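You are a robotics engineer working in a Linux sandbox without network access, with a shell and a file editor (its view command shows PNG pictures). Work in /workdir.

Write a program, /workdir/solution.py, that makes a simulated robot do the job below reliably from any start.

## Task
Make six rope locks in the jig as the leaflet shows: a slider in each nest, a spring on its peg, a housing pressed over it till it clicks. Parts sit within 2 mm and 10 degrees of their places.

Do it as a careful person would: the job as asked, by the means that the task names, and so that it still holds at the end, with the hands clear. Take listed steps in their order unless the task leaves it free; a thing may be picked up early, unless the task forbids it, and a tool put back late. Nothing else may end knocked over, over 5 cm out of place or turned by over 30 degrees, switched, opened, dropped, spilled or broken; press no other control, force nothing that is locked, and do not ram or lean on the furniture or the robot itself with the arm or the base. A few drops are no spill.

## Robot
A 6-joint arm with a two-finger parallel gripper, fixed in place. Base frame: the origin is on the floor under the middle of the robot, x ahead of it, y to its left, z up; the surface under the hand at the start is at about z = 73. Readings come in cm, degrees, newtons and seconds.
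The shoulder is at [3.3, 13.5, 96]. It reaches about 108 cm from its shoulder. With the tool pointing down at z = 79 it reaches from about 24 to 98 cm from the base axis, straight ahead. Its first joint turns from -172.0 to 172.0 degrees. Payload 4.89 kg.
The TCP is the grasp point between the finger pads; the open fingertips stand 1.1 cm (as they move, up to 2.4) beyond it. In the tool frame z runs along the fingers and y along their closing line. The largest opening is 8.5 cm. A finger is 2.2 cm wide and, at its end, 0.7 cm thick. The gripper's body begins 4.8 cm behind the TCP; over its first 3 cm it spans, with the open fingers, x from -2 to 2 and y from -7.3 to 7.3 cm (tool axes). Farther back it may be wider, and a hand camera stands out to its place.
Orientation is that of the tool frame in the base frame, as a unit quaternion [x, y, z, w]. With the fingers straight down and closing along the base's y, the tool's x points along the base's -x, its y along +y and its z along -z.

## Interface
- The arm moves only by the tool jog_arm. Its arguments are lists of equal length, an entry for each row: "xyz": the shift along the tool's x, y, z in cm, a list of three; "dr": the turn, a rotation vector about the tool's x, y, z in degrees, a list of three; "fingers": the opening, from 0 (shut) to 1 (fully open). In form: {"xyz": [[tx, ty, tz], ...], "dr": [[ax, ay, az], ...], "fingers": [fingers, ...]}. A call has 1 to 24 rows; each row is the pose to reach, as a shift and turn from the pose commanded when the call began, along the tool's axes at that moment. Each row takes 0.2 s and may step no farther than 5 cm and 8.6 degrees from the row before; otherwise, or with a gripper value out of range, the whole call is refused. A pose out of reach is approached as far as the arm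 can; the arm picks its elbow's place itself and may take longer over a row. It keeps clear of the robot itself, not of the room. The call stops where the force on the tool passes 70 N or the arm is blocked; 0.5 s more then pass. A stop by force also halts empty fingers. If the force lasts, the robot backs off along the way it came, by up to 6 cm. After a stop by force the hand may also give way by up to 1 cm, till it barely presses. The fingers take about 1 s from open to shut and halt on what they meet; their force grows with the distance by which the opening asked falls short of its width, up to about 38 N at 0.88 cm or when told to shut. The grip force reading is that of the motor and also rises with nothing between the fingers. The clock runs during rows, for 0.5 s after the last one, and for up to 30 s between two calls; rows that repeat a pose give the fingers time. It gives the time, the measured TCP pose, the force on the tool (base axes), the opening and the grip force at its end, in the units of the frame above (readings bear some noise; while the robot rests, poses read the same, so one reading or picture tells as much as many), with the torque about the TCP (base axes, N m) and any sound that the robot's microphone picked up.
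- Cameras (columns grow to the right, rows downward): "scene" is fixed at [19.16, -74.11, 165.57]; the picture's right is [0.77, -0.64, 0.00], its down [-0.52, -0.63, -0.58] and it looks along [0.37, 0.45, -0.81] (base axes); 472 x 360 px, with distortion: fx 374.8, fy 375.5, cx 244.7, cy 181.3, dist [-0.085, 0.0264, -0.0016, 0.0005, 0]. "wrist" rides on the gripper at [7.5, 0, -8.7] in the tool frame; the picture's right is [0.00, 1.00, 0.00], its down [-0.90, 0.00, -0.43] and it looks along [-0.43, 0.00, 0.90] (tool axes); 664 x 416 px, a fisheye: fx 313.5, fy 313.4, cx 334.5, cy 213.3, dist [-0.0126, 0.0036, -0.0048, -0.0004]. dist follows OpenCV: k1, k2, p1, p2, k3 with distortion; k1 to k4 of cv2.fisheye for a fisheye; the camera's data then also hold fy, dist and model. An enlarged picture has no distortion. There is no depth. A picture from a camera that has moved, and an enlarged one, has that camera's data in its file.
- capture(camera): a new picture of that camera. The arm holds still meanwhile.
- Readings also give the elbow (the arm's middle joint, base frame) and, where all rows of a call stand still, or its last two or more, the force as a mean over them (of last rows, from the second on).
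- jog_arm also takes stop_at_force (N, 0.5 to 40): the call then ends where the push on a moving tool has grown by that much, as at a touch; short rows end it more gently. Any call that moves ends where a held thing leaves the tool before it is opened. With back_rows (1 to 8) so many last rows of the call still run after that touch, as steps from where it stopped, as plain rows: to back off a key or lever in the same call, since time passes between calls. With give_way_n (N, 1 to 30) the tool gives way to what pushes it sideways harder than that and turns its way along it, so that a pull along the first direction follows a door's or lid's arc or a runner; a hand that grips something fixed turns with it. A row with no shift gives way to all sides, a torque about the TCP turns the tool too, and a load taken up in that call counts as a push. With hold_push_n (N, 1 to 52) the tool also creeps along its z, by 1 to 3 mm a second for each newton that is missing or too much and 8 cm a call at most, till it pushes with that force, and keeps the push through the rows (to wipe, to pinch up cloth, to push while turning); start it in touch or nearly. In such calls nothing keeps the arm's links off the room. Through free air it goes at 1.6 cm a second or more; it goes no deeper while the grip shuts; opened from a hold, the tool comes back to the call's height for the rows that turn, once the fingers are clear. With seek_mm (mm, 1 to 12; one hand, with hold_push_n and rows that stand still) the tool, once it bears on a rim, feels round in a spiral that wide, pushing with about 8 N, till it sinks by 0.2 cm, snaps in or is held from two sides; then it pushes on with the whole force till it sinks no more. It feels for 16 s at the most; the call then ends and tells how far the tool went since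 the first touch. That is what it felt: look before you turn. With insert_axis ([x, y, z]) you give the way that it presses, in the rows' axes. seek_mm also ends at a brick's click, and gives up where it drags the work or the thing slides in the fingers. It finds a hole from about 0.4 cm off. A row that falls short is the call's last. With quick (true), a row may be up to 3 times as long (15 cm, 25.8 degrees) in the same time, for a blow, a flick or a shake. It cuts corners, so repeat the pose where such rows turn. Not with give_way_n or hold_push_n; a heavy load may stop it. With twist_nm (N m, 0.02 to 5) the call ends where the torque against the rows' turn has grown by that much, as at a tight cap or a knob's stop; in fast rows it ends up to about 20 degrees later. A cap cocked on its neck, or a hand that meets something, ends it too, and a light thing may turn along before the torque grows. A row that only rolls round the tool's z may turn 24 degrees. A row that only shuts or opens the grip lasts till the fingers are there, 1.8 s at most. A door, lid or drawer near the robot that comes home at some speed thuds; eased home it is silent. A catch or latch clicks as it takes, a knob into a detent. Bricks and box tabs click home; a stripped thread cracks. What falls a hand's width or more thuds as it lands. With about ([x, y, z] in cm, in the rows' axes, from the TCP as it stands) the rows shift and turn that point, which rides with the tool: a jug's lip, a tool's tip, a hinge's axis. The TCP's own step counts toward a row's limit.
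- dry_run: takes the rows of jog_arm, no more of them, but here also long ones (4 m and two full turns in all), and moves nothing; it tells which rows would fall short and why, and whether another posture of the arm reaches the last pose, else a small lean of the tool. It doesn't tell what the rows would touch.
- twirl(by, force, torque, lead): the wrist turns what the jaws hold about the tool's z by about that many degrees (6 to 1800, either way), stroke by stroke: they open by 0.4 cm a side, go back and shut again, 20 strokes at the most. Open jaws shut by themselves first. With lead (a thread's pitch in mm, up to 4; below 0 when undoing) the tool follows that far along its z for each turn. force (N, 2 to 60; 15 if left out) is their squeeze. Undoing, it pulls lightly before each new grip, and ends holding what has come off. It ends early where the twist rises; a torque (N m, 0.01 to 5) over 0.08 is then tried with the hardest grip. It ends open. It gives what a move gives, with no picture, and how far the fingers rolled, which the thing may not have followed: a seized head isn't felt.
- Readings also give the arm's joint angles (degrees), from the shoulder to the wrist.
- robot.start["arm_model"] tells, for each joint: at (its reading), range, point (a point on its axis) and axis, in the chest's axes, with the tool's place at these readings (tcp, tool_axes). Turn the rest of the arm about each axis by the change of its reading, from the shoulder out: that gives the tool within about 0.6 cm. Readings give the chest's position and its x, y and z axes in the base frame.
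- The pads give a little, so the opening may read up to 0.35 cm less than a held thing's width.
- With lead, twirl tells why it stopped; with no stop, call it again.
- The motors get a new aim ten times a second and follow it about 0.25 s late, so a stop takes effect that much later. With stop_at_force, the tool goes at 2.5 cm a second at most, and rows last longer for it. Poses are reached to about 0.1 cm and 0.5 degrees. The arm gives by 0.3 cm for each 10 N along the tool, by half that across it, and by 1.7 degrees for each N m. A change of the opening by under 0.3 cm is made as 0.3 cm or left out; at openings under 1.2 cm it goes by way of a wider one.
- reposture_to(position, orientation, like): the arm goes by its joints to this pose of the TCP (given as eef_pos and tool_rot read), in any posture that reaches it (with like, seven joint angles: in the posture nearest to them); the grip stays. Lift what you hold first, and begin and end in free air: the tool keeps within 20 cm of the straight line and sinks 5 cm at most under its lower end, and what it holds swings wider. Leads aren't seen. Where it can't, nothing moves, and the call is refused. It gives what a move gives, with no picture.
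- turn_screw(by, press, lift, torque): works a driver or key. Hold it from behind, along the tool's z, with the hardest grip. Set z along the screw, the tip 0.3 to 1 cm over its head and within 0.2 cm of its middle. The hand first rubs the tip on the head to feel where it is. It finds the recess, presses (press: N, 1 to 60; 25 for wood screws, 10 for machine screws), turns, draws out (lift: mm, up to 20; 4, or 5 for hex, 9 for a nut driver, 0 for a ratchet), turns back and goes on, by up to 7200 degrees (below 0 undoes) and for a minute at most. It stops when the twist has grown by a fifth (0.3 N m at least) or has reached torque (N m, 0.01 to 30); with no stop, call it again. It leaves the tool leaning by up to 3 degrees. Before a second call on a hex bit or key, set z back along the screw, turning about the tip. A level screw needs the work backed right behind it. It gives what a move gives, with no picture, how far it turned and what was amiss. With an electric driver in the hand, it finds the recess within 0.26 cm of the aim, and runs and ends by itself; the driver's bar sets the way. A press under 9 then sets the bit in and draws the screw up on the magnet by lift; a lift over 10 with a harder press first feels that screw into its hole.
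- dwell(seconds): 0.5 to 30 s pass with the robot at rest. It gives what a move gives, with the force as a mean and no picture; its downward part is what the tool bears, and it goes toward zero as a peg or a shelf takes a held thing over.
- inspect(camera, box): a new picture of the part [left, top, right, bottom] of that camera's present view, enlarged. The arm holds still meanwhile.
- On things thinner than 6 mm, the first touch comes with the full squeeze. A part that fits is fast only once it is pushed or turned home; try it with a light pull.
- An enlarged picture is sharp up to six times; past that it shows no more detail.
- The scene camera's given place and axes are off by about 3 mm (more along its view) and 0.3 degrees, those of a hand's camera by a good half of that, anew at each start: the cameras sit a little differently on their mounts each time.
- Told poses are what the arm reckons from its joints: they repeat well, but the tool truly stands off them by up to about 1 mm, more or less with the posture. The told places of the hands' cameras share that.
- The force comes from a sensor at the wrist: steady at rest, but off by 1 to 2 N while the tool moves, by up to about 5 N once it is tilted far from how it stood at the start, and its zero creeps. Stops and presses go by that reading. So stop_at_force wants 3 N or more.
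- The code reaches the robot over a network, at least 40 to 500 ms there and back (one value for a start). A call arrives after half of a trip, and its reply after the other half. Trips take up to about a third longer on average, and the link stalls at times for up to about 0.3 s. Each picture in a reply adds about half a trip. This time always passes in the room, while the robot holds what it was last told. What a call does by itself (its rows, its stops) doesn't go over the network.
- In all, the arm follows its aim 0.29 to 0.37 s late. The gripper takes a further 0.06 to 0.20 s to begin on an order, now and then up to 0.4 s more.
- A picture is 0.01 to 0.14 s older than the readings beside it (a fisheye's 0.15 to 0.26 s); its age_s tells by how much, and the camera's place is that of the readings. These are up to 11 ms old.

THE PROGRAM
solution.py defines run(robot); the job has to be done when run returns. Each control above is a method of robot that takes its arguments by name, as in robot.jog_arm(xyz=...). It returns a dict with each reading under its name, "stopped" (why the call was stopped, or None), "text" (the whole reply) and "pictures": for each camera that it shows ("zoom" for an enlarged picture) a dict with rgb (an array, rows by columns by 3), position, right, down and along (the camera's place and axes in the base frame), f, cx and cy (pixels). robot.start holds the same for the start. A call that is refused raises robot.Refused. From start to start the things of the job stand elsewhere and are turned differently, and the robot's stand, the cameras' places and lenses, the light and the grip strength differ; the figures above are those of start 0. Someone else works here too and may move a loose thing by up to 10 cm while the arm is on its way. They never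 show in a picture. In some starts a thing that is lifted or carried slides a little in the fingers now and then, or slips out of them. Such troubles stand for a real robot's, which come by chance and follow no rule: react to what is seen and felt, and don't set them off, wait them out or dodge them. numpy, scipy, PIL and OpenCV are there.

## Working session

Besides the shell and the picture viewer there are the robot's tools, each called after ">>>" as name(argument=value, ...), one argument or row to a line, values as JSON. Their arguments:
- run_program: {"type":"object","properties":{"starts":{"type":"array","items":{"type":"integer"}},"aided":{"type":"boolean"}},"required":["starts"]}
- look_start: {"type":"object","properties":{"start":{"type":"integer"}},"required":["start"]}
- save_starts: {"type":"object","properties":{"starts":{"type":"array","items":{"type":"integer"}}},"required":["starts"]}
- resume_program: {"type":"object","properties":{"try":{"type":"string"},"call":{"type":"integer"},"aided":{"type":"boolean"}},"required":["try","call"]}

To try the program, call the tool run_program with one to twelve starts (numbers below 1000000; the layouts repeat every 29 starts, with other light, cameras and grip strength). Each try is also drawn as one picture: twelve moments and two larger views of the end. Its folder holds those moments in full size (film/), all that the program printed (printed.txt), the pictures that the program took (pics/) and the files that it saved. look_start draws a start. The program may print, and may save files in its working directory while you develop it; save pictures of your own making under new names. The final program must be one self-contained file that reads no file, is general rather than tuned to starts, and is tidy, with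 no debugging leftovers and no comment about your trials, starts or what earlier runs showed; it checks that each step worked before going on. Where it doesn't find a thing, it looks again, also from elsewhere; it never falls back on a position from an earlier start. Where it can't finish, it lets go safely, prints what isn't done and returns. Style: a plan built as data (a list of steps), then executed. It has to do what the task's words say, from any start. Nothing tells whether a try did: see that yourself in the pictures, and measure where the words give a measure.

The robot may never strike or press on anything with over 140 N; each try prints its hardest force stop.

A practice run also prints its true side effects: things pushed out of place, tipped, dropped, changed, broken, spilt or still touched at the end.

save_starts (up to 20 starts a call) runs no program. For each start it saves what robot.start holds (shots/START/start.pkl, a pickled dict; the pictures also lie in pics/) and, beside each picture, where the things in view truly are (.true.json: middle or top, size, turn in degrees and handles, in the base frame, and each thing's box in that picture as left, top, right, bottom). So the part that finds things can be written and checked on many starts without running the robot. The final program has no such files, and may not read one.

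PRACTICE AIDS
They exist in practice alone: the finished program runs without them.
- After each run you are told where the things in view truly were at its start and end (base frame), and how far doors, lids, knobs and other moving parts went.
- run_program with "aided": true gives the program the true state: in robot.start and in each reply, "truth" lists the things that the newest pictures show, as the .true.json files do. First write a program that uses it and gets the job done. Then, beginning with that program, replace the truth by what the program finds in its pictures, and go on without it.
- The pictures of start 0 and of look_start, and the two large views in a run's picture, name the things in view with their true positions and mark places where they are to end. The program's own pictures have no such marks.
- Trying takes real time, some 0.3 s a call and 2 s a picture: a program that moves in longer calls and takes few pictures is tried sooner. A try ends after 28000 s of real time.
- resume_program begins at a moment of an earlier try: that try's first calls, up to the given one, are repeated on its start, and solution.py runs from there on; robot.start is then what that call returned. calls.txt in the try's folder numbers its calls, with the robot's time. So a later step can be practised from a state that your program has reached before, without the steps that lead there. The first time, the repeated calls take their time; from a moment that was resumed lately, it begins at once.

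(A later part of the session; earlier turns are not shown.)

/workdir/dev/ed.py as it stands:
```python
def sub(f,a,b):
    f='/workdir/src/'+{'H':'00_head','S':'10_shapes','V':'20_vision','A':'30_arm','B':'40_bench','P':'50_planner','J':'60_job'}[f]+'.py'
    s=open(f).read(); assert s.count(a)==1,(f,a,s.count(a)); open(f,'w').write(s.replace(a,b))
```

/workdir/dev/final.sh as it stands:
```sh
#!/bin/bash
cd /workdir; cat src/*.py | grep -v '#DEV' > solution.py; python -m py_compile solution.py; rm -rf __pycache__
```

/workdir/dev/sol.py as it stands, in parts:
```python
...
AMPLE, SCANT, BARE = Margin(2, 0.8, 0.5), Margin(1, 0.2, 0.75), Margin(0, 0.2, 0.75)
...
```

```bash
cd /workdir; bash dev/final.sh; python dev/lint.py; wc solution.py; cat src/10_shapes.py src/30_arm.py
```

```text
long 1467 121 ((90, 1.1, 0.8), (-90, 1.1, 0.8), (0, 0.7, 1.1), (180, 0.7, 1.1)), (0,
once: []
undefined: set()
1975 lines ['open']
  1974  11764 100607 solution.py

# ---------------------------------------------------------------- shapes

def arc(centre, radii, start, stop, power=2.0):
    angles = np.radians(np.linspace(start, stop, 40))
    c, s = np.cos(angles), np.sin(angles)
    return centre + np.c_[np.sign(c) * abs(c) ** (2 / power), np.sign(s) * abs(s) ** (2 / power)] * radii


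def mirrored(right_half):
    return np.vstack([right_half, right_half[::-1] * [-1, 1]])


def rectangle(x, y, length, width):
    return np.array([[1, -1], [1, 1], [-1, 1], [-1, -1]]) * [length / 2, width / 2] + [x, y]


def circle(x, y, radius):
    return arc([x, y], radius, 0, 351)


BOX_SIDES = np.array([[k, (k + 1) % 4, k + 4, (k + 1) % 4 + 4] for k in range(4)])


def corner_posts(corners, wall):
    """For a box with walls that thick, the outer and the inner edge of each of its four corners."""
    outer = corners.reshape(2, 4, 3)
    inner = outer + wall * sum(unit(np.roll(outer, step, 1) - outer) for step in (1, -1))
    return np.concatenate([outer, inner]).swapaxes(0, 1)


class Slab:
    """An outline with holes, all counter-clockwise, drawn out along z from low to high.

    Besides its silhouette, pictures show its upright `creases` and, if it is `bevelled`, the whole rim of its top.
    """
    CELL = 0.02

    def __init__(self, outline, low, high, holes=(), rounding=0.0, spacing=0.1, creases=(), bevelled=False):
        self.outline, self.holes, self.creases, self.bevelled = outline, holes, np.reshape(creases, (-1, 2)), bevelled
        self.low, self.high, self.rounding, self.spacing = low, high, rounding, spacing
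        rims = [self._sample(loop) for loop in [outline] + [hole[::-1] for hole in holes]]
        self.rim, self.normal = (np.vstack([rim[k] for rim in rims]) for k in (0, 1))
        starts = np.cumsum([0] + [len(rim[0]) for rim in rims])
        self.following = np.concatenate([np.roll(np.arange(a, b), -1) for a, b in zip(starts, starts[1:])])
        self.in_hole = np.arange(len(self.rim)) >= starts[1]
        self.corner = outline.min(0) - 0.1
        self.solid = np.zeros(np.ceil((outline.max(0) + 0.1 - self.corner) / self.CELL).astype(int)[::-1], np.uint8)
        for loop, value in [(outline, 1)] + [(hole, 0) for hole in holes]:
            cv2.fillPoly(self.solid, [np.round((loop - self.corner) / self.CELL).astype(np.int32)], value)
        self.solid = cv2.erode(self.solid, np.ones((5, 5), np.uint8))

    def _sample(self, loop):
        closed = np.vstack([loop, loop[:1]])
        run = np.r_[0, np.cumsum(np.linalg.norm(np.diff(closed, axis=0), axis=1))]
        count = int(run[-1] / self.spacing)
        stations = (np.arange(count) + 0.5) * run[-1] / count

        def at(s):
            return np.c_[np.interp(s % run[-1], run, closed[:, 0]), np.interp(s % run[-1], run, closed[:, 1])]
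        tangent = unit(at(stations + 0.03) - at(stations - 0.03))
        return at(stations), np.c_[tangent[:, 1], -tangent[:, 0]]

    def _hidden(self, points, eye):
        rays = unit(eye - points)
        faces = np.where(rays[:, 2] > 0, self.high - self.rounding, self.low + self.rounding)
        to_face = (faces - points[:, 2]) / (rays[:, 2] + 1e-9)
        depth = np.clip(to_face, 0, 3.0)[:, None, None] * np.linspace(0.12, 1, 8)[:, None]
        cells = ((points[:, None, :2] + depth * rays[:, None, :2] - self.corner) / self.CELL).astype(int)
        cells = np.clip(cells, 0, np.array(self.solid.shape[::-1]) - 1)
        return self.solid[cells[..., 1], cells[..., 0]].any(1) & (to_face > 0.01)

    def edges(self, eye):
        """Silhouette points seen from the eye and, for each, the direction away from the material."""
        r, count = self.rounding, len(self.rim)
        core = np.c_[self.rim - r * self.normal, np.zeros(count)]
        normal = np.c_[self.normal, np.zeros(count)]
        tangent = np.c_[-normal[:, 1], normal[:, 0], np.zeros(count)]
        wall_seen = np.sum(normal * (eye - core), 1) > 0
        points, tangents, away = [], [], []
        for side, z in ((1, self.high - r), (-1, self.low + r)):
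            chosen = (wall_seen != (side * (eye[2] - z) > 0)) | (self.bevelled and side > 0)
            points.append(core[chosen] + z * UP)
            tangents.append(tangent[chosen])
            away.append(normal[chosen] + side * UP)
        turning = np.flatnonzero(wall_seen != wall_seen[self.following])
        smooth = np.sum(normal[turning] * normal[self.following[turning]], 1) > 0.9
        turning = turning[smooth & ~self.in_hole[turning]]
        for z in np.arange(self.low + r + 0.05, self.high - r, self.spacing):
            points.append(core[turning] + z * UP)
            tangents.append(np.tile(UP, (len(turning), 1)))
            away.append(normal[turning])
            outward = unit(np.c_[-np.sign(self.creases[:, 0]), np.sign(self.creases[:, 1]), 0 * self.creases[:, 0]])
            points.append(np.c_[self.creases, np.full(len(outward), z)] - r * outward)
            tangents.append(np.tile(UP, (len(outward), 1)))
            away.append(outward)
        points, tangents, away = np.vstack(points), np.vstack(tangents), np.vstack(away)
        across = unit(np.cross(tangents, eye - points))
        across *= np.sign(np.sum(across * away, 1))[:, None]
        points = points + r * across
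        length = np.linalg.norm(np.cross(tangents, unit(eye - points)), axis=1)
        shown = ~self._hidden(points, eye) & (length > 0.4)
        return points[shown], across[shown]

    def corners(self):
        return np.vstack([np.c_[self.outline, np.full(len(self.outline), z)] for z in (self.low, self.high)])

    def cloud(self):
        """Points all over the faces and the outer wall."""
        face = np.argwhere(self.solid[::5, ::5])[:, ::-1] * 5 * self.CELL + self.corner
        wall = self.rim[~self.in_hole]
        layers = np.linspace(self.low, self.high, int((self.high - self.low) / 0.1) + 2)
        return np.vstack([np.c_[face, np.full(len(face), z)] for z in (self.low, self.high)]
                         + [np.c_[wall, np.full(len(wall), z)] for z in layers])


class Shape:
    """A thing made of slabs: those in `seen` are fitted to pictures, all of them are obstacles."""

    def __init__(self, name, seen, unseen=(), axes=np.eye(4)):
        self.name, self.seen, self.slabs, self.axes = name, list(seen), list(seen) + list(unseen), axes
        self.hull = place(axes, np.vstack([slab.corners() for slab in self.slabs]))
        self.cloud = place(axes, np.vstack([slab.cloud() for slab in self.slabs]))
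        self.half = self.hull.max(0)

    def edges(self, eye):
        found = [slab.edges(eye @ self.axes[:3, :3]) for slab in self.seen]
        return (place(self.axes, np.vstack([f[k] for f in found])) for k in (0, 1))

    def bottom(self, pose):
        return place(pose, self.hull)[:, 2].min()


def frames_on_board(spots, outer, inner, low, high):
    return [Slab(rectangle(x, y, *outer), low, high, [rectangle(x, y, *inner)], spacing=0.15) for x, y in spots]


def rack(name, outer, inner):
    spots = itertools.product((-3.1, 3.1), (-5.6, 0, 5.6))
    board = Slab(rectangle(0, 0, 13.2, 16.4), 0, 1.2, spacing=0.3, bevelled=True)
    return Shape(name, [board] + frames_on_board(spots, outer, inner, 1.2, 1.8))


SLOT_FLOOR = 0.11
SLIDER = Shape("slider", [Slab(
    mirrored(np.vstack([arc([0.9, -0.4], 0.9, -90, 0), arc([0.69, 0.19], 1.11, 0, 90),
                        [[0.365, 1.3], [0.365, SLOT_FLOOR]]])),
    -0.33, 0.33, [circle(x, 0.05, 0.395) for x in (-0.96, 0.96)], rounding=0.05,
    creases=[(-0.38, 1.285), (0.38, 1.285)])])
HOUSING = Shape("housing", [Slab(
    mirrored(np.vstack([np.maximum(arc([0, -0.02], [2.1, 1.45], -90, 0, 2.7), [0, -1.42]),
                        arc([0, -0.02], [2.1, 1.44], 0, 90, 2.7)])),
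    -0.555, 0.555, [circle(x, -0.395, 0.393) for x in (-0.96, 0.96)]
    + [rectangle(x, -0.325, 0.17, 0.79) for x in (-0.3, 0.3)], rounding=0.07)])
SPRING = Shape("spring", [Slab(circle(0, 0, 0.3), -1.05, 1.05)], axes=turn("x", -90))

PLATE, NEST_TOP, NEST_ROOM = 1.0, 1.8, (2.1, 0.6)
NESTS = [(x, y) for y in (2.8, -2.8) for x in (6.4, 0.0, -6.4)]
BOLTS = list(itertools.product((-11.05, 11.05), (-4.45, 4.45)))
NEST_WALLS = Shape("nests", [Slab(rectangle(x, y, 4.49, 1.53), PLATE, NEST_TOP) for x, y in NESTS])
NEST = Shape("nest", [Slab(rectangle(0, 0, 4.49, 1.53), PLATE, NEST_TOP)])
JIG = Shape("jig", NEST_WALLS.seen + [Slab(rectangle(0, 0, 24.65, 11.65), 0, PLATE, spacing=0.2)],
            [Slab(circle(x, y, 0.66), PLATE, PLATE + 0.6) for x, y in BOLTS])
RACKS = [rack("housing rack", (5.0, 1.9), (4.35, 1.27)), rack("slider rack", (4.4, 1.4), (3.75, 0.76))]
PEG_BAR = Shape("peg bar", [Slab(rectangle(0, 0, 4.8, 20.4), 0, 1.2, spacing=0.3, bevelled=True)],
                [Slab(circle(0, y, 0.16), 1.2, 1.9) for y in np.arange(-2.5, 3) * 3.26])

LEAFLET = Shape("leaflet", [Slab(rectangle(0, 14.85, 42, 29.7), -0.3, 0, spacing=0.4)], axes=turn("x", 63.3))
LETTERING = np.c_[rectangle(0, -5.0, 7.4, 0.9), np.full(4, PLATE)]

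# ---------------------------------------------------------------- the arm

FULL_OPENING = 8.53


def tip_length(opening):
    """How far the fingertips stand beyond the TCP; the fingers swing on links."""
    return 2.46 - 5.7 + np.sqrt(5.7 ** 2 - (opening / 2 - 0.6) ** 2)


def finger_boxes(opening):
    """The fingers as boxes (low corner, high corner) in the tool frame."""
    tip, inner = tip_length(opening), opening / 2
    right = [((-1.1, inner, tip - 3.8), (1.1, inner + 0.8, tip)),
             ((-1.1, inner + 0.5, tip - 3.8), (1.1, inner + 1.4, tip - 1.2)),
             ((-2.0, inner + 0.5, tip - 6.2), (2.0, inner + 3.2, tip - 3.7)),
             ((-2.0, 0.9, -8.0), (2.0, min(7.3, inner + 5.4), tip - 4.9))]
    return right + [((lo[0], -hi[1], lo[2]), (hi[0], -lo[1], hi[2])) for lo, hi in right]


BODY_BOXES = [((-3.8, -3.8, -22.0), (3.8, 3.8, -7.8)), ((-6.2, -2.2, -15.0), (-3.8, 2.2, -9.0)),
              ((3.8, -1.8, -12.0), (9.7, 1.8, -7.0))]


def box_points(low, high, spacing):
    axes = [np.linspace(a, b, int(np.ceil((b - a) / spacing)) + 1) for a, b in zip(low, high)]
    points = np.stack(np.meshgrid(*axes), -1).reshape(-1, 3)
    return points[(np.isclose(points, low) | np.isclose(points, high)).any(1)]


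@lru_cache
def hand_points(opening):
    """Points on the slim ends of the fingers, and on the bulkier rest of the hand with its camera."""
    boxes = finger_boxes(opening)
    return (np.vstack([box_points(*box, 0.3) for box in boxes[0:2] + boxes[4:6]]),
            np.vstack([box_points(*box, 1.3) for box in boxes[2:4] + boxes[6:8] + BODY_BOXES]))


WRIST_UNDERSIDE = np.array([(x, y, -np.sqrt(36 - x * x - y * y))
                            for x, y in itertools.product(np.linspace(-6, 6, 10), repeat=2) if x * x + y * y < 36])


class Kinematics:
    """Reach and posture of the arm, from the joint axes that the robot reports.

    A posture is (first joint, reach of the wrist, TCP height, wrist pitch, wrist swing, tool roll).
    `denied` lists poses that the arm has failed to take.
    """
    ROLL_LIMIT, SWING_LIMIT = 170.0, 70.0
    NEAREST_BY_FIRST_JOINT = (30, 45, 75, 90, 105, 120), (19.5, 28, 30, 32, 36, 42)

    def __init__(self, start):
        model = start["arm_model"]
        point, axis = np.array(model["point"]) + start["chest position"], np.array(model["axis"])
        tcp = np.array(model["tcp"]) + start["chest position"]
        side = axis[1]

        def in_plane(v):
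            return np.linalg.norm(v - (v @ side) * side)
        self.base = np.r_[point[0][:2], point[1][2]]
        self.offset = (point[5] - self.base) @ side
        self.span = in_plane(point[3] - point[1]) + in_plane(point[4] - point[3])
        self.hand = abs((tcp - point[5]) @ axis[6])
        self.link = abs((tcp - point[5]) @ axis[5])
        self.denied = []

    def posture(self, pose):
        x, z = pose[:3, 0], pose[:3, 2]
        centre = pose[:3, 3] - self.hand * z - self.base
        first = heading(centre) - np.degrees(np.arcsin(min(1.0, self.offset / np.linalg.norm(centre[:2]))))
        out, side = level(first), level(first + 90)
        link = unit(np.cross(z, side))
        return np.array([first, (centre - self.link * link) @ out, pose[2, 3],
                         np.degrees(np.arctan2(link[2], link @ out)), np.degrees(np.arcsin(np.clip(z @ side, -1, 1))),
                         np.degrees(np.arctan2(np.cross(-link, x) @ z, -link @ x))])

    def pose(self, posture):
        first, reach, height, pitch, swing, roll = posture
        axes = (turn("z", first) @ turn("y", -pitch) @ turn("x", swing) @ turn("y", 180))[:3, :3]
        origin = self.base + reach * level(first) + self.offset * level(first + 90) + axes @ [-self.link, 0, self.hand]
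        return frame(axes @ turn("z", roll)[:3, :3], np.r_[origin[:2], height])

    def wrist(self, pose):
        """The middles of the three wrist housings."""
        z = pose[:3, 2]
        side = level(self.posture(pose)[0] + 90)
        centre = pose[:3, 3] - self.hand * z
        knuckle = centre - self.link * unit(np.cross(z, side))
        return np.array([centre, knuckle, knuckle - self.offset * side])

    def _margins(self, pose):
        """How much farther the arm could stretch, draw in, roll and swing, and its distance from denied poses."""
        first, reach, _, pitch, swing, roll = self.posture(pose)
        rise = self.wrist(pose)[1][2] - self.base[2]
        nearest = max(29 if rise < -7 else 27 if pitch < -20 else 0, np.interp(first, *self.NEAREST_BY_FIRST_JOINT))
        return [self.span - 0.25 - np.hypot(reach, rise), reach - nearest,
                (self.ROLL_LIMIT - abs(roll)) / 10, (self.SWING_LIMIT - abs(swing)) / 10,
                *(np.divide(gap(pose, other), (4, 20)).max() - 1 for other in self.denied)]

    def spare(self, pose):
        """How far the pose lies within the arm's limits, roughly in cm; negative where the arm cannot take it."""
        return min(self._margins(pose))

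    def lifted(self, pose, height):
        """The pose with its TCP at least that high, drawn in as far as the arm's length demands."""
        if pose[2, 3] >= height:
            return pose
        posture = self.posture(pose)
        posture[2] = height
        while self._margins(self.pose(posture))[0] < 0 and posture[1] > 40:
            posture[1] -= 1
        return self.pose(posture)

    def sweep(self, start, goal):
        """Poses along a way from start to goal that the joints can follow."""
        a, b = self.posture(start), self.posture(goal)
        count = int(max(gap(start, goal)[0] / 3, abs(b - a)[[0, 3, 4, 5]].max() / 6)) + 1
        return [self.pose(a + (b - a) * k / count) for k in range(1, count)] + [goal]


class Arm:
    """Moves the tool to poses in the base frame and takes pictures with the hand's camera."""

    def __init__(self, robot):
        self.robot, self.kinematics = robot, Kinematics(robot.start)
        self.clicked = False
        self._read(robot.start)
        self.aim, self.opening = self.pose, FULL_OPENING
        self.lens = robot.start["pictures"]["wrist"]
        self.mount = inverse(self.pose) @ camera_pose(self.lens)
        self.correction = np.eye(4)

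    def _read(self, reply):
        self.reply = reply
        self.pose = frame(Rotation.from_quat(reply["tool_rot"]).as_matrix(), reply["eef_pos"])
        self.width, self.force = reply["grip_width"], np.array(reply["contact_force"])
        self.clicked |= any(sound in reply["text"].lower() for sound in ("snap", "click"))

    def _send(self, poses, openings, **options):
        """Run the rows; the reason why they were cut short, or None."""
        steps = [inverse(self.aim) @ pose for pose in poses]
        self._read(self.robot.jog_arm(
            xyz=[step[:3, 3].tolist() for step in steps],
            dr=[Rotation.from_matrix(step[:3, :3]).as_rotvec(degrees=True).tolist() for step in steps],
            fingers=[float(np.clip(opening / FULL_OPENING, 0, 1)) for opening in openings], **options))
        self.opening = openings[-1]
        distance, angle = gap(poses[-1], self.pose)
        if self.reply["stopped"]:
            self.aim = self.pose
        elif np.linalg.norm(self.force) > 4:
            self.aim = poses[-1]
        else:
            self.aim = blend(poses[-1], self.pose, 0.25 if distance < 0.2 and angle < 0.8 else 1.0)
        return self.reply["stopped"]

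    def follow(self, poses, opening=None, pace=4.0, **options):
        """Go through the poses at `pace` cm a row at most, then rest; tells why it stopped short."""
        rows, last = [], self.aim
        for pose in poses:
            distance, angle = gap(last, pose)
            count = int(max(distance / pace, angle / 7.5)) + 1
            rows += [blend(last, pose, k / count) for k in range(1, count + 1)]
            last = pose
        opening = self.opening if opening is None else opening
        for chunk in np.array_split(np.array(rows), (len(rows) + 22) // 23):
            stopped = self._send([*chunk, chunk[-1]], [opening] * (len(chunk) + 1), **options)
            distance, angle = gap(chunk[-1], self.pose)
            if not stopped and (distance > 1 + 0.06 * np.linalg.norm(self.force) or angle > 5):
                stopped, self.aim = "the pose is out of reach", self.pose
                if np.linalg.norm(self.force) < 8:
                    self.kinematics.denied.append(chunk[-1])
            if stopped:
                return stopped
        return None

    def grip(self, opening):
        self._send([self.aim], [opening])

    def look(self, point, half, blinds=()):
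        """A picture of what lies within `half` cm of the point."""
        camera, lens = self.pose @ self.mount, self.lens
        local = place(inverse(camera), point)
        angle = np.arctan2(np.linalg.norm(local[:2]), local[2])
        bent = angle * (1 + sum(k * angle ** (2 * n + 2) for n, k in enumerate(lens["dist"])))
        middle = np.array([lens["cx"], lens["cy"]]) + lens["f"] * bent * unit(local[:2])
        radius = lens["f"] * np.arctan2(half, np.linalg.norm(local))
        size = lens["rgb"].shape[1::-1]
        box = np.r_[np.clip(middle - radius, 0, np.array(size) - 20), np.clip(middle + radius, 20, size)]
        picture = self.robot.inspect(camera="wrist", box=[int(v) for v in box])["pictures"]["zoom"]
        tool = camera_pose(picture) @ inverse(self.mount)
        fingers = [place(tool, box_points(np.array(low) - 0.03, np.array(high) + 0.03, 99))
                   for low, high in finger_boxes(self.width)]
        return View(picture, self.correction, fingers + list(blinds))
```

```bash
cd /workdir; cat src/20_vision.py
```

```text
# ---------------------------------------------------------------- pictures

BLANK, OPEN, EDGED = range(3)


def camera_pose(picture):
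    axes = np.column_stack([picture[k] for k in ("right", "down", "along")])
    u, _, vt = np.linalg.svd(axes)
    return frame(u @ vt, picture["position"])


def sample(image, pixels):
    pixels = np.ascontiguousarray(pixels, np.float32)
    values = cv2.remap(image, pixels.reshape(len(pixels), -1, 2), None, cv2.INTER_LINEAR,
                       borderMode=cv2.BORDER_REPLICATE)
    return values.reshape(pixels.shape[:-1] + image.shape[2:])


class View:
    """An enlarged picture with its camera; `free` is 0 where the hand hides the room."""

    def __init__(self, picture, correction, blinds=()):
        self.told = camera_pose(picture)
        self.pose = self.told @ correction
        self.focal, self.centre = picture["f"], np.array([picture["cx"], picture["cy"]])
        self.image = cv2.GaussianBlur(picture["rgb"].astype(np.float32), (0, 0), 0.8)
        self.free = np.ones(self.image.shape[:2], np.uint8)
        self.free[:3], self.free[-3:], self.free[:, :3], self.free[:, -3:] = 0, 0, 0, 0
        for corners in blinds:
            self.paint(self.free, corners, 0)

    @property
    def eye(self):
        return self.pose[:3, 3]

    def project(self, points):
        local = (np.asarray(points) - self.eye) @ self.pose[:3, :3]
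        return self.centre + self.focal * local[..., :2] / np.maximum(local[..., 2:], 0.5)

    def cast(self, pixels, height):
        """The points at that height which the pixels show."""
        pixels = np.asarray(pixels, float)
        rays = np.concatenate([(pixels - self.centre) / self.focal, np.ones_like(pixels[..., :1])], -1)
        rays = rays @ self.pose[:3, :3].T
        return self.eye + rays * (height - self.eye[2]) / np.minimum(rays[..., 2:], -0.1)

    def scale(self, point):
        """Pixels for each cm at that point."""
        return self.focal / max((point - self.eye) @ self.pose[:3, 2], 1.0)

    def paint(self, mask, points, value, grow=0):
        """Fill the outline of the convex body of these points, as far as it lies before the camera."""
        depth = (points - self.eye) @ self.pose[:3, 2] - 2.0
        before, behind = depth > 0, depth <= 0
        if not before.any():
            return
        share = (depth[before, None] / (depth[before, None] - depth[behind]))[..., None]
        cuts = points[before, None] * (1 - share) + points[behind] * share
        points = np.vstack([points[before], cuts.reshape(-1, 3)])
        hull = cv2.convexHull(np.round(self.project(points)).astype(np.int32))
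        cv2.fillConvexPoly(mask, hull, value)
        if grow >= 1:
            cv2.polylines(mask, [hull], True, value, int(2 * grow))

    def shows(self, points, mask=None):
        pixels = np.clip(np.round(self.project(points)).astype(int), 0, np.array(self.free.shape[::-1]) - 1)
        return (self.free if mask is None else mask)[pixels[..., 1], pixels[..., 0]] > 0

    @cached_property
    def typical_scale(self):
        return self.scale(self.cast(np.array(self.free.shape[::-1]) / 2, TABLE_GUESS + 1))

    def _slopes(self):
        shade = np.log(self.image.mean(2) + 20)
        return [cv2.Sobel(shade, cv2.CV_32F, *way, scale=1 / 8) for way in ((1, 0), (0, 1))]

    @cached_property
    def busy(self):
        """From 0 where the picture is plain to 1 at edges and fine texture."""
        slope = np.hypot(*self._slopes())
        floor = 2 * float(np.median(slope))
        return cv2.dilate(np.clip((slope - floor) / max(0.02, 1.5 * floor), 0, 1), np.ones((3, 3)))

    @cached_property
    def glitter(self):
        """High where the picture is busy and also shows something slim and brighter than its ground."""
        shade, shrink = np.log(self.image + 20), min(1.0, 24 / self.typical_scale)
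        small = cv2.resize(shade, None, fx=shrink, fy=shrink, interpolation=cv2.INTER_AREA)
        disc = cv2.getStructuringElement(cv2.MORPH_ELLIPSE, (int(0.95 * shrink * self.typical_scale) | 1,) * 2)
        excess = (shade - cv2.resize(cv2.morphologyEx(small, cv2.MORPH_OPEN, disc), shade.shape[1::-1])).max(2)
        floor = float(np.median(excess))
        return np.minimum(self.busy, np.clip((excess - 1.5 * floor) / max(0.05, 2 * floor), 0, 1))

    @cached_property
    def tangle(self):
        """High where fine lines run in all directions, as on a spring; low along straight edges."""
        gx, gy = self._slopes()
        xx, yy, xy = (cv2.GaussianBlur(product, (0, 0), max(1.5, 0.08 * self.typical_scale))
                      for product in (gx * gx, gy * gy, gx * gy))
        spread = np.hypot((xx - yy) / 2, xy)
        weak, strong = (np.sqrt(np.maximum((xx + yy) / 2 + sign * spread, 0)) for sign in (-1, 1))
        floor = 2 * float(np.median(weak))
        return np.minimum(self.busy, np.clip((weak - 0.1 * strong - floor) / max(0.016, floor), 0, 1))

    def wire(self, mask):
        """How much each pixel of the mask looks like part of a spring."""
        return np.maximum(self.tangle * (mask != BLANK), self.glitter * (mask == OPEN))

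    def outline(self, shape, pose):
        """The shape's silhouette points in the base frame, with their outward directions."""
        points, away = shape.edges(place(inverse(pose), self.eye))
        return place(pose, points), away @ pose[:3, :3].T


# ---------------------------------------------------------------- coarse search

class EdgeMap:
    """How strongly a view shows edges of each direction, on a grid in a level plane."""
    DIRECTIONS = 8

    def __init__(self, view, height, cell, mask=None, reach=55.0):
        self.view, self.height, self.cell = view, height, cell
        rows, columns = view.free.shape
        footprint = view.cast([[0, 0], [columns, 0], [0, rows], [columns, rows]], height)[:, :2]
        middle = view.cast([columns / 2, rows / 2], height)
        self.corner = np.maximum(footprint.min(0), middle[:2] - reach)
        size = np.ceil((np.minimum(footprint.max(0), middle[:2] + reach) - self.corner) / cell).astype(int)
        x, y = np.meshgrid(*(self.corner[k] + (np.arange(2 * size[k]) - 0.5) * cell / 2 for k in (0, 1)))
        points = np.dstack([x, y, np.full_like(x, height)])
        blur = max(0.3, 0.2 * cell * view.scale(middle))
        colour = np.log(sample(cv2.GaussianBlur(view.image, (0, 0), blur), view.project(points)) + 20)
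        shown = cv2.erode(view.shows(points, mask).astype(np.uint8), np.ones((3, 3), np.uint8)) > 0
        gx, gy = (cv2.Sobel(colour, cv2.CV_32F, *d, scale=1 / 8) for d in ((1, 0), (0, 1)))
        xx, yy, xy = (gx * gx).mean(2), (gy * gy).mean(2), (gx * gy).mean(2)
        power = np.sqrt((xx - yy) ** 2 + 4 * xy ** 2) + 1e-12
        floor = np.median(np.sqrt(power[shown])) if shown.any() else 0.0
        strength = np.clip((np.sqrt(power) - 2 * floor) / max(0.03, 4 * floor), 0, 1) * shown
        self.maps = np.empty((self.DIRECTIONS, size[1], size[0]), np.float32)
        for k in range(self.DIRECTIONS):
            double = 2 * np.pi * k / self.DIRECTIONS
            agree = ((xx - yy) * np.cos(double) + 2 * xy * np.sin(double)) / power
            response = np.where(shown, strength * np.clip(2.5 * agree - 1.2, 0, 1), 0.25).astype(np.float32)
            response = cv2.dilate(response, np.ones((3, 3), np.uint8))
            self.maps[k] = cv2.resize(response, tuple(size), interpolation=cv2.INTER_AREA)
        self.maps -= 0.6 * self.maps.min(0)

    def _flat(self, points):
        eye = self.view.eye
        return (eye + (points - eye) * (self.height - eye[2]) / (points[..., 2:] - eye[2]))[..., :2]

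    def match(self, shape, pose, span, most=90):
        """The best score of the shape within a level shift of `span`, and its pose there."""
        points, away = self.view.outline(shape, pose)
        stride = len(points) // most + 1
        points, away = points[::stride], away[::stride]
        flat = self._flat(points)
        tangent = self._flat(points + 0.01 * np.cross(away, unit(self.view.eye - points))) - flat
        kinds = np.round(np.arctan2(tangent[:, 0], -tangent[:, 1]) / np.pi * self.DIRECTIONS).astype(int)
        cells = np.round((flat - self.corner) / self.cell).astype(int)
        reach = int(np.ceil(span / self.cell))
        low, high = cells.min(0) - reach, cells.max(0) + reach + 1
        window = self._window(low, high)
        patches = np.lib.stride_tricks.sliding_window_view(window, (2 * reach + 1,) * 2, axis=(1, 2))
        cells -= low + reach
        scores = patches[kinds % self.DIRECTIONS, cells[:, 1], cells[:, 0]].mean(0)
        row, column = np.unravel_index(scores.argmax(), scores.shape)
        stretch = self.cell * (self.view.eye[2] - pose[2, 3]) / (self.view.eye[2] - self.height)
        return scores[row, column], shift((column - reach) * stretch, (row - reach) * stretch) @ pose

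    def _window(self, low, high):
        size = np.array(self.maps.shape[:0:-1])
        if (low >= 0).all() and (high <= size).all():
            return self.maps[:, low[1]:high[1], low[0]:high[0]]
        window = np.full((self.DIRECTIONS, *(high - low)[::-1]), 0.1, np.float32)
        a, b = np.maximum(low, 0), np.minimum(high, size)
        if (b > a).all():
            window[:, a[1] - low[1]:b[1] - low[1], a[0] - low[0]:b[0] - low[0]] = self.maps[:, a[1]:b[1], a[0]:b[0]]
        return window


# ---------------------------------------------------------------- fine fit

@dataclass
class Contacts:
    """Silhouette points of a model beside the edges that a picture shows near them."""
    points: np.ndarray
    normals: np.ndarray
    targets: np.ndarray
    weights: np.ndarray
    share: float


def find_edges(view, shape, pose, reach, screen=None):
    """Look across the shape's silhouette, up to `reach` cm each way, for an edge in the picture."""
    points, away = view.outline(shape, pose)
    shown = view.shows(points + reach * away) & view.shows(points - reach * away)
    if screen:
        shown &= ~screen(view.eye, points)
    share = shown.mean() if len(shown) else 0.0
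    if shown.sum() < 6:
        return Contacts(np.zeros((0, 3)), np.zeros((0, 2)), np.zeros((0, 2)), np.zeros(0), share)
    points, away = points[shown], away[shown]
    pixels = view.project(points)
    tangents = unit(view.project(points + 0.01 * np.cross(away, unit(view.eye - points))) - pixels)
    normals = np.c_[tangents[:, 1], -tangents[:, 0]]
    normals *= np.sign(np.sum(normals * (view.project(points + 0.01 * away) - pixels), 1))[:, None]
    scale = view.scale(pose[:3, 3])
    half = int(max(2.5, reach * scale)) + 2
    steps, sideways = np.arange(-half, half + 1), np.array([-1, 0, 1]) * max(1.0, 0.025 * scale)
    strips = sample(view.image, pixels[:, None, None] + steps[:, None, None] * normals[:, None, None]
                    + sideways[:, None] * tangents[:, None, None])
    profile = strips.mean(2)
    slope = np.sqrt(((profile[:, 2:] - profile[:, :-2]) ** 2).mean(2)) / 2
    slant = np.sqrt(((strips[:, 1:-1, 2] - strips[:, 1:-1, 0]) ** 2).mean(2)) / (2 * sideways[2])
    contrast = np.maximum(slope - 1.5 * slant, 0) / (profile[:, 1:-1].mean(2) + 20)
    peaks = (slope[:, 1:-1] >= slope[:, :-2]) & (slope[:, 1:-1] > slope[:, 2:])
    merit = peaks * np.sqrt(contrast[:, 1:-1]) * (1 - 0.5 * (steps[2:-2] / half) ** 2)
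    rows, best = np.arange(len(points)), merit.argmax(1) + 1
    before, peak, after = (slope[rows, best + k] for k in (-1, 0, 1))
    offsets = steps[best + 1] + np.clip(0.5 * (before - after) / np.minimum(before - 2 * peak + after, -1e-6), -1, 1)
    weights = np.clip((contrast[rows, best] - 0.004) / 0.014, 0, 1) * (merit.max(1) > 0)
    return Contacts(points, normals, pixels + offsets[:, None] * normals, weights, share)


def residuals(view, contacts, origin):
    """Edge offsets in cm and their derivatives by a shift and a turn about the origin."""
    local = (contacts.points - view.eye) @ view.pose[:3, :3]
    offsets = np.sum((contacts.targets - view.project(contacts.points)) * contacts.normals, 1)
    along = -np.sum(contacts.normals * local[:, :2], 1) / local[:, 2]
    by_shift = np.c_[contacts.normals, along] @ view.pose[:3, :3].T
    return offsets * local[:, 2] / view.focal, np.c_[by_shift, np.cross(contacts.points - origin, by_shift)]


def trust(contacts, offsets, width):
    return contacts.weights / (1 + (offsets / width) ** 2) ** 2


def slack(sideways, height, lean, yaw):
    """How far a fit may stray from its first guess."""
    return np.r_[sideways, sideways, height, np.radians([lean, lean, yaw])]


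@dataclass
class Fit:
    pose: np.ndarray
    score: float
    share: float

    @property
    def credit(self):
        """The score, lowered where the views show little of the thing."""
        return self.score * np.interp(self.share, [0.5, 1.0, 1.6], [0.3, 0.88, 1.0])


def fit(views, shape, guess, prior, reaches=(0.2, 0.12, 0.06, 0.04), screen=None):
    """Refine a pose by the edges in the views; the score is the part of the silhouette that they bear out.

    The first view is the reference; each of the others may be off by a small shift of its own.
    `screen` tells which points are hidden from an eye.
    """
    play = [0.003 * np.linalg.norm(view.eye - guess[:3, 3]) for view in views[1:]]
    prior = np.diag(np.r_[prior, np.repeat(play, 3)] ** -2.0)
    step, noise = np.zeros(len(prior)), 0.04
    for reach in reaches:
        rows, shares = [], []
        for k, view in enumerate(views):
            own = np.eye(3, len(step), 3 + 3 * k) * (k > 0)
            pose = shift(*own @ step) @ nudged(guess, step[:6])
            contacts = find_edges(view, shape, pose, reach, screen)
            offsets, slopes = residuals(view, contacts, pose[:3, 3])
            rows.append((offsets, slopes @ np.eye(6, len(step)) + slopes[:, :3] @ own, contacts.weights))
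            shares.append(contacts.share)
        offsets, slopes, weights = map(np.concatenate, zip(*rows))
        change = np.zeros(len(step))
        for width in (reach, 0.6 * reach, 0.4 * reach):
            weight = weights / (1 + ((offsets - slopes @ change) / width) ** 2) ** 2 / noise ** 2
            change = np.linalg.solve(slopes.T * weight @ slopes + prior, slopes.T * weight @ offsets - prior @ step)
        step += change
    borne = weights / (1 + ((offsets - slopes @ change) / 0.035) ** 4)
    return Fit(nudged(guess, step[:6]), borne.mean() if len(borne) else 0.0, sum(shares))


def find_coil(view, pose, span, mask):
    """The spring shows as a patch of wire on a plain ground; its best place within `span` at the pose's height."""
    scale = view.scale(pose[:3, 3])
    outline = cv2.convexHull(view.project(place(pose, SPRING.hull)).astype(np.float32))[:, 0]
    rim, reach = int(0.1 * scale) + 8, int(span * scale) + 1
    corner = np.floor(outline.min(0)).astype(int) - rim
    size = np.ceil(outline.max(0)).astype(int) + rim - corner
    if not view.shows(pose[:3, 3] + [[0, 0, 0], pose[:3, 1], -pose[:3, 1]]).any():
        return Fit(pose, 0.0, 0.0)
    outside = np.ones(size[::-1], np.uint8)
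    cv2.fillConvexPoly(outside, np.round((outline - corner) * 16).astype(np.int32), 0, shift=4)
    distance = cv2.distanceTransform(outside, cv2.DIST_L2, 3)
    move = np.float32([[1, 0, reach - corner[0]], [0, 1, reach - corner[1]]])
    valid, busy = (cv2.warpAffine(image, move, tuple(size + 2 * reach)) for image in
                   (np.float32(mask != BLANK), view.wire(mask)))
    means = []
    for kernel, doubt, guess in ((distance <= 2, 0.25, 0.3), ((distance > 3) & (distance < rim - 1), 0.1, 0.5)):
        kernel = np.float32(kernel / kernel.sum())
        seen, total = (cv2.matchTemplate(image, kernel, cv2.TM_CCORR) for image in (valid, busy))
        means.append((total + doubt * guess * (1 - seen)) / (seen + doubt * (1 - seen)))
    scores = cv2.GaussianBlur(means[0] - means[1], (0, 0), 1.0)
    row, column = np.unravel_index(scores.argmax(), scores.shape)
    centre = view.cast(view.project(pose[:3, 3]) + [column - reach, row - reach], pose[2, 3])
    found = frame(pose[:3, :3], centre)
    return Fit(found, scores[row, column], view.shows(place(found, SPRING.cloud[::7])).mean())


def calibrate(views, jig):
    """Fit the jig's pose and the camera's true seat on the hand to views from several sides."""
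    jig, seen = shift(*jig[:3, 3]) @ turn("z", heading(jig[:3, 0])), []
    for view in views:
        view.pose = view.told
        rough = EdgeMap(view, jig[2, 3] + NEST_TOP, 0.08).match(NEST_WALLS, jig, 1.5, 300)[1]
        seen.append(fit([view], NEST_WALLS, rough, slack(1, 0.5, 0.1, 2), (0.2, 0.15, 0.1, 0.06)).pose)
    correction, step = np.eye(4), np.zeros(12)
    prior = np.diag(1 / np.r_[5, 5, 5, 0.001, 0.001, 0.2, 0.25, 0.25, 0.25, 0.004, 0.004, 0.004] ** 2)
    for reach in (None, None, 0.1, 0.06, 0.06):
        pose = nudged(jig, step[:6])
        normal, right = prior.copy(), -prior @ step
        for view, apparent in zip(views, seen):
            if reach is None:
                view.pose = view.told
                contacts = find_edges(view, NEST_WALLS, apparent, 0.06)
                contacts.points = place(pose @ inverse(apparent), contacts.points)
            view.pose = view.told @ correction
            if reach is not None:
                contacts = find_edges(view, NEST_WALLS, pose, reach)
            offsets, by_jig = residuals(view, contacts, pose[:3, 3])
            by_eye = -residuals(view, contacts, view.eye)[1]
            slopes = np.c_[by_jig, by_eye[:, :3] @ view.pose[:3, :3], by_eye[:, 3:] @ view.pose[:3, :3]]
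            weight = trust(contacts, offsets, reach or 9.0) / 0.15 ** 2
            normal += slopes.T * weight @ slopes
            right += slopes.T * weight @ offsets
        step += np.linalg.solve(normal, right)
        correction = nudged(np.eye(4), step[6:])
    for view in views:
        view.pose = view.told @ correction
    return nudged(jig, step[:6]), correction
```

```bash
cd /workdir/dev; cat > e.py <<'E'
from ed import sub
sub('P','''push a hemmed-in part toward the open, or None."""''','''push a hemmed-in part toward free ground, or None."""''')
sub('P','''        for margin, (_, length, way) in itertools.product((SCANT, BARE), sorted(ranked, key=lambda entry: entry[0])):
            for height, (roll, half_width, half_depth), aside in itertools.product(
                    np.arange(hull[:, 2].min() + 0.15, hull[:, 2].max() - 0.25, 0.6),
                    ((90, 1.1, 0.8), (-90, 1.1, 0.8), (0, 0.7, 1.1), (180, 0.7, 1.1)), (0, 0.3, -0.3, 0.6, -0.6, 1, -1)):
''','''        heights = np.arange(hull[:, 2].min() + 0.15, hull[:, 2].max() - 0.25, 0.6)
        facings = ((90, 1.1, 0.8), (-90, 1.1, 0.8), (0, 0.7, 1.1), (180, 0.7, 1.1))
        asides = (0, 0.3, -0.3, 0.6, -0.6, 1, -1)
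        for margin, (_, length, way) in itertools.product((SCANT, BARE), sorted(ranked, key=lambda entry: entry[0])):
            for height, (roll, half_width, half_depth), aside in itertools.product(heights, facings, asides):
''')
E
python e.py; cd ..; bash dev/final.sh; python dev/lint.py; cp -r src src_bak8
```

```text
once: []
undefined: set()
1976 lines []
```

>>> run_program(
  starts=[25,26,27,28,99],
)

```text
start 25: the program ran to its end; ended at 1670 s after 770 calls; force stops 0; side effects: none; picture: runs/043_start25/film.png
truly, at the start (base frame, cm): rope lock slider middle [71.8, -37.0, 74.3], turned 165.0 degrees; rope lock slider middle [44.4, -69.9, 74.3], turned 121.0 degrees; rope lock slider middle [71.4, -65.9, 74.3], turned -120.0 degrees; rope lock slider middle [72.7, -55.6, 74.3], turned -34.0 degrees; rope lock slider middle [55.7, -55.7, 75.5], turned -165.0 degrees; rope lock slider middle [56.1, -72.5, 74.3], turned -65.0 degrees; rope lock housing middle [69.6, -31.4, 73.6], turned 164.0 degrees; rope lock housing middle [68.4, -23.9, 73.6], turned -124.0 degrees; rope lock housing middle [43.8, -32.9, 73.6], turned 25.0 degrees; rope lock housing middle [52.7, -29.6, 74.6], turned -95.0 degrees; rope lock housing middle [63.4, -25.4, 74.6], turned -147.0 degrees; rope lock housing middle [54.7, -15.3, 74.1], turned 98.0 degrees
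truly, at the end (base frame, cm): rope lock slider middle [55.2, -22.6, 75.3], turned -90.0 degrees; rope lock housing middle [55.2, -35.4, 76.3], turned -90.0 degrees; rope lock housing middle [60.8, -29.1, 76.3], turned 90.0 degrees; rope lock housing middle [60.8, -35.5, 76.3], turned 90.0 degrees; rope lock housing middle [52.7, -29.6, 74.6], turned -95.0 degrees; rope lock housing middle [55.2, -28.9, 76.3], turned 90.0 degrees; rope lock housing middle [60.8, -22.7, 76.3], turned -90.0 degrees; housing rack middle [58.0, -6.5, 73.9], turned -90.0 degrees
fit slider 5: the move ended early: stopped in row 8: the held thing left the tool; the commanded pose is now the measured one
fit spring 5: the spring is not as it was seen before
fit spring 5: the spring is not as it was seen before
fit spring 5: the spring is not as it was seen before
fit spring 5: the spring is not as it was seen before
fit spring 5: the fingers did not close on the spring
fit spring 5: the spring is not as it was seen before
fit housing 2: the housing is not as it was seen before
fit housing 5: the move ended early: stopped in row 18: the held thing left the tool; the commanded pose is now the measured one
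fit housing 6: no loose housing is in sight
complete lock 6: no loose housing is in sight
Not fitted: housing 6

start 26: the program ran to its end; ended at 4643 s after 1742 calls; force stops 0; side effects: none; picture: runs/043_start26/film.png
truly, at the start (base frame, cm): rope lock slider middle [70.7, -58.7, 74.3], turned -5.0 degrees; rope lock slider middle [72.6, -32.4, 74.3], turned -64.0 degrees; rope lock slider middle [78.7, -63.5, 74.3], turned 28.0 degrees; rope lock slider middle [53.7, -41.4, 73.3], turned 133.0 degrees; rope lock slider middle [67.0, -25.1, 75.3], turned -158.0 degrees; rope lock slider middle [65.9, -71.8, 74.3], turned -50.0 degrees; rope lock housing middle [44.2, -30.4, 73.6], turned -38.0 degrees; rope lock housing middle [50.1, -38.1, 73.6], turned 88.0 degrees; rope lock housing middle [57.7, -24.6, 74.6], turned 71.0 degrees; rope lock housing middle [56.9, 4.1, 73.6], turned -71.0 degrees; rope lock housing middle [45.1, -18.8, 73.6], turned 100.0 degrees; rope lock housing middle [74.6, -2.7, 73.6], turned 60.0 degrees; slider rack middle [60.8, -51.8, 73.9], turned -91.0 degrees
truly, at the end (base frame, cm): rope lock slider middle [65.8, -22.5, 75.3], turned -90.0 degrees; rope lock slider middle [68.1, -43.3, 73.3], turned 15.0 degrees; rope lock spring middle [51.2, -42.2, 73.3], turned 103.0 degrees; rope lock spring middle [53.0, -72.3, 74.0], turned 107.0 degrees; rope lock slider middle [53.7, -41.4, 73.3], turned 133.0 degrees; rope lock spring middle [60.2, -28.9, 76.4], turned 158.0 degrees; rope lock slider middle [65.8, -28.9, 75.3], turned 90.0 degrees; rope lock spring middle [65.8, -28.9, 76.4], turned -178.0 degrees; rope lock slider middle [60.2, -29.0, 75.3], turned -90.0 degrees; rope lock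 spring middle [65.8, -22.5, 76.4], turned -156.0 degrees; rope lock housing middle [65.8, -28.9, 76.3], turned -90.0 degrees; rope lock housing middle [50.1, -38.1, 73.6], turned 88.0 degrees; rope lock housing middle [65.8, -22.5, 76.3], turned 90.0 degrees; rope lock housing middle [60.2, -35.4, 76.3], turned 90.0 degrees; rope lock housing middle [60.2, -29.0, 76.3], turned -90.0 degrees; rope lock housing middle [74.6, -2.7, 73.6], turned 60.0 degrees
spring 6: the slider is not as it was seen before
fit housing 1: the slider is not as it was seen before
fit housing 1: the slider is not as it was seen before
fit housing 1: the slider is not as it was seen before
fit housing 1: the slider is not as it was seen before
fit housing 1: the slider is not as it was seen before
fit housing 1: the slider is not as it was seen before
fit housing 1: the slider is not as it was seen before
fit housing 1: the slider is not as it was seen before
fit housing 1: the slider is not as it was seen before
fit housing 1: the fingers did not close on the slider
fit housing 3: the move ended early: stopped in row 12: the held thing left the tool; the commanded pose is now the measured one
fit housing 6: the slider is not as it was seen before
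fit housing 6: the slider is not as it was seen before
fit housing 6: the slider is not as it was seen before
fit housing 6: the slider is not as it was seen before
fit housing 6: the fingers did not close on the slider
fit housing 6: the slider is not as it was seen before
fit housing 6: the slider is not as it was seen before
fit housing 6: the slider is not as it was seen before
fit housing 6: the slider is not as it was seen before
fit housing 6: the slider is not as it was seen before
complete lock 1: the slider is not as it was seen before
complete lock 1: the slider is not as it was seen before
complete lock 1: the slider is not as it was seen before
complete lock 1: the fingers did not close on the slider
complete lock 1: the slider is not as it was seen before
complete lock 1: the slider is not as it was seen before
complete lock 1: the slider is not as it was seen before
complete lock 1: the slider is not as it was seen before
complete lock 1: the slider is not as it was seen before
complete lock 1: the slider is not as it was seen before
complete lock 6: the housing is not as it was seen before
complete lock 6: the housing is not as it was seen before
complete lock 6: the housing is not as it was seen before
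complete lock 6: the housing is not as it was seen before
complete lock 6: the slider is not as it was seen before
complete lock 6: the housing is not as it was seen before
complete lock 6: the housing is not as it was seen before
complete lock 6: the housing is not as it was seen before
complete lock 6: the fingers did not close on the slider
complete lock 6: the housing is not as it was seen before
Not fitted: slider 1, slider 6, spring 1, spring 6, housing 1, housing 6

start 27: the program ran to its end; ended at 1197 s after 512 calls; force stops 0; side effects: none; picture: runs/043_start27/film.png
truly, at the start (base frame, cm): rope lock slider middle [57.3, -50.5, 74.3], turned -91.0 degrees; rope lock spring middle [68.1, -81.9, 74.0], turned 155.0 degrees; rope lock slider middle [80.9, -60.9, 74.3], turned -5.0 degrees; rope lock slider middle [82.1, -70.7, 74.3], turned -54.0 degrees; rope lock slider middle [83.1, -66.2, 74.3], turned -141.0 degrees; rope lock spring middle [52.5, -74.6, 74.0], turned -138.0 degrees; rope lock slider middle [63.1, -29.9, 75.3], turned 122.0 degrees; rope lock spring middle [52.8, -64.5, 74.0], turned -54.0 degrees; rope lock slider middle [68.2, -44.5, 75.3], turned -5.0 degrees; rope lock spring middle [52.0, -68.3, 74.0], turned -44.0 degrees; rope lock housing middle [76.3, -46.1, 73.6], turned 58.0 degrees; rope lock housing middle [79.7, -29.8, 73.6], turned 21.0 degrees; rope lock housing middle [55.8, -36.4, 73.6], turned -79.0 degrees; rope lock housing middle [68.4, -17.7, 74.2], turned 60.0 degrees; rope lock housing middle [74.6, -38.7, 74.2], turned 92.0 degrees; rope lock housing middle [46.2, -42.0, 73.6], turned -138.0 degrees
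truly, at the end (base frame, cm): rope lock spring middle [65.2, -32.7, 76.4], turned 173.0 degrees; rope lock slider middle [65.2, -32.7, 75.3], turned -90.0 degrees; rope lock slider middle [70.8, -32.6, 75.3], turned 90.0 degrees; rope lock spring middle [70.8, -32.6, 76.4], turned -54.0 degrees; rope lock housing middle [70.8, -32.6, 76.3], turned 90.0 degrees; rope lock housing middle [65.2, -39.0, 76.3], turned -90.0 degrees; rope lock housing middle [70.8, -45.4, 76.3], turned -90.0 degrees; rope lock housing middle [65.2, -32.7, 76.3], turned -90.0 degrees; rope lock housing middle [70.8, -39.1, 76.3], turned 90.0 degrees; rope lock housing middle [65.2, -45.5, 76.3], turned -90.0 degrees; slider rack middle [68.0, -61.5, 73.9], turned -90.0 degrees; housing rack middle [59.6, -14.3, 73.9], turned -112.0 degrees; rope lock leaflet middle [95.8, -36.0, 86.3], turned -92.0 degrees; spring rack middle [68.0, -74.0, 73.9], turned -90.0 degrees
Six rope locks are assembled.

start 28: the program ran to its end; ended at 1017 s after 490 calls; force stops 0; side effects: none; picture: runs/043_start28/film.png
truly, at the start (base frame, cm): rope lock slider middle [45.4, -27.1, 74.3], turned 55.0 degrees; rope lock slider middle [46.9, -56.4, 74.3], turned 52.0 degrees; rope lock slider middle [60.6, -54.6, 75.5], turned -163.0 degrees; rope lock slider middle [72.9, -70.8, 74.3], turned -7.0 degrees; rope lock slider middle [54.1, -47.9, 74.3], turned -90.0 degrees; rope lock slider middle [72.2, -30.2, 74.3], turned -121.0 degrees; rope lock housing middle [53.2, -22.2, 73.6], turned -172.0 degrees; rope lock housing middle [56.7, -12.4, 74.3], turned -85.0 degrees; rope lock housing middle [76.6, -21.0, 73.6], turned 4.0 degrees; rope lock housing middle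 [80.9, -4.2, 73.6], turned -167.0 degrees; rope lock housing middle [63.1, -15.7, 74.2], turned 73.0 degrees; rope lock housing middle [45.3, -43.5, 73.6], turned 96.0 degrees
truly, at the end (base frame, cm): rope lock spring middle [65.8, -22.7, 76.4], turned 102.0 degrees; rope lock slider middle [60.2, -22.6, 75.3], turned 90.0 degrees; rope lock spring middle [60.2, -22.6, 76.4], turned 165.0 degrees; rope lock slider middle [65.8, -22.7, 75.3], turned -90.0 degrees; rope lock housing middle [65.8, -35.4, 76.3], turned 90.0 degrees; rope lock housing middle [60.2, -29.0, 76.3], turned -90.0 degrees; rope lock housing middle [60.2, -22.6, 76.3], turned -90.0 degrees; rope lock housing middle [65.8, -22.7, 76.3], turned 90.0 degrees; rope lock housing middle [60.2, -35.3, 76.3], turned 90.0 degrees; rope lock housing middle [65.8, -29.0, 76.3], turned 90.0 degrees; slider rack middle [63.0, -51.5, 73.9], turned -90.0 degrees; housing rack middle [65.5, -5.7, 73.9], turned -88.0 degrees; rope lock leaflet middle [90.6, -29.3, 86.3], turned -89.0 degrees; spring rack middle [63.0, -64.0, 73.9], turned -90.0 degrees
fit spring 4: the move ended early: stopped in row 7: the held thing left the tool; the commanded pose is now the measured one
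fit housing 3: the move ended early: stopped in row 6: the held thing left the tool; the commanded pose is now the measured one
Six rope locks are assembled.

start 99: the program ran to its end; ended at 1224 s after 562 calls; force stops 0; side effects: none; picture: runs/043_start99/film.png
truly, at the start (base frame, cm): rope lock slider middle [58.4, -62.5, 74.3], turned -75.0 degrees; rope lock slider middle [73.8, -50.6, 75.3], turned 125.0 degrees; rope lock spring middle [50.0, -69.7, 74.0], turned 115.0 degrees; rope lock slider middle [75.2, -56.8, 73.3], turned -120.0 degrees; rope lock spring middle [61.5, -88.1, 74.0], turned 11.0 degrees; rope lock slider middle [78.1, -72.6, 74.3], turned -163.0 degrees; rope lock slider middle [64.7, -68.4, 75.5], turned 35.0 degrees; rope lock slider middle [54.8, -79.9, 74.3], turned -141.0 degrees; rope lock housing middle [54.2, -47.8, 73.6], turned -157.0 degrees; rope lock housing middle [79.2, -36.7, 73.6], turned -148.0 degrees; rope lock housing middle [61.1, -50.6, 74.1], turned -104.0 degrees; rope lock housing middle [52.0, -37.2, 73.6], turned 63.0 degrees; rope lock housing middle [61.3, -10.2, 73.6], turned 77.0 degrees; rope lock housing middle [67.2, -34.3, 74.6], turned -66.0 degrees; housing rack middle [68.0, -21.5, 73.9], turned -90.0 degrees
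truly, at the end (base frame, cm): rope lock spring middle [70.8, -37.6, 76.4], turned 116.0 degrees; rope lock slider middle [65.2, -37.6, 75.3], turned -90.0 degrees; rope lock spring middle [65.2, -37.6, 76.4], turned 52.0 degrees; rope lock slider middle [70.8, -37.6, 75.3], turned 90.0 degrees; rope lock housing middle [70.8, -44.1, 76.3], turned -90.0 degrees; rope lock housing middle [65.2, -44.0, 76.3], turned -90.0 degrees; rope lock housing middle [70.8, -37.6, 76.3], turned 90.0 degrees; rope lock housing middle [65.2, -50.3, 76.3], turned -90.0 degrees; rope lock housing middle [65.2, -37.6, 76.3], turned 90.0 degrees; rope lock housing middle [70.8, -50.3, 76.3], turned 90.0 degrees; housing rack middle [68.0, -21.5, 73.9], turned -90.0 degrees; slider rack middle [68.0, -66.5, 73.9], turned -90.0 degrees; rope lock leaflet middle [95.7, -44.0, 86.3], turned -92.0 degrees; spring rack middle [68.0, -79.0, 73.9], turned -90.0 degrees
fit slider 4: the slider is not as it was seen before
Six rope locks are assembled.
```

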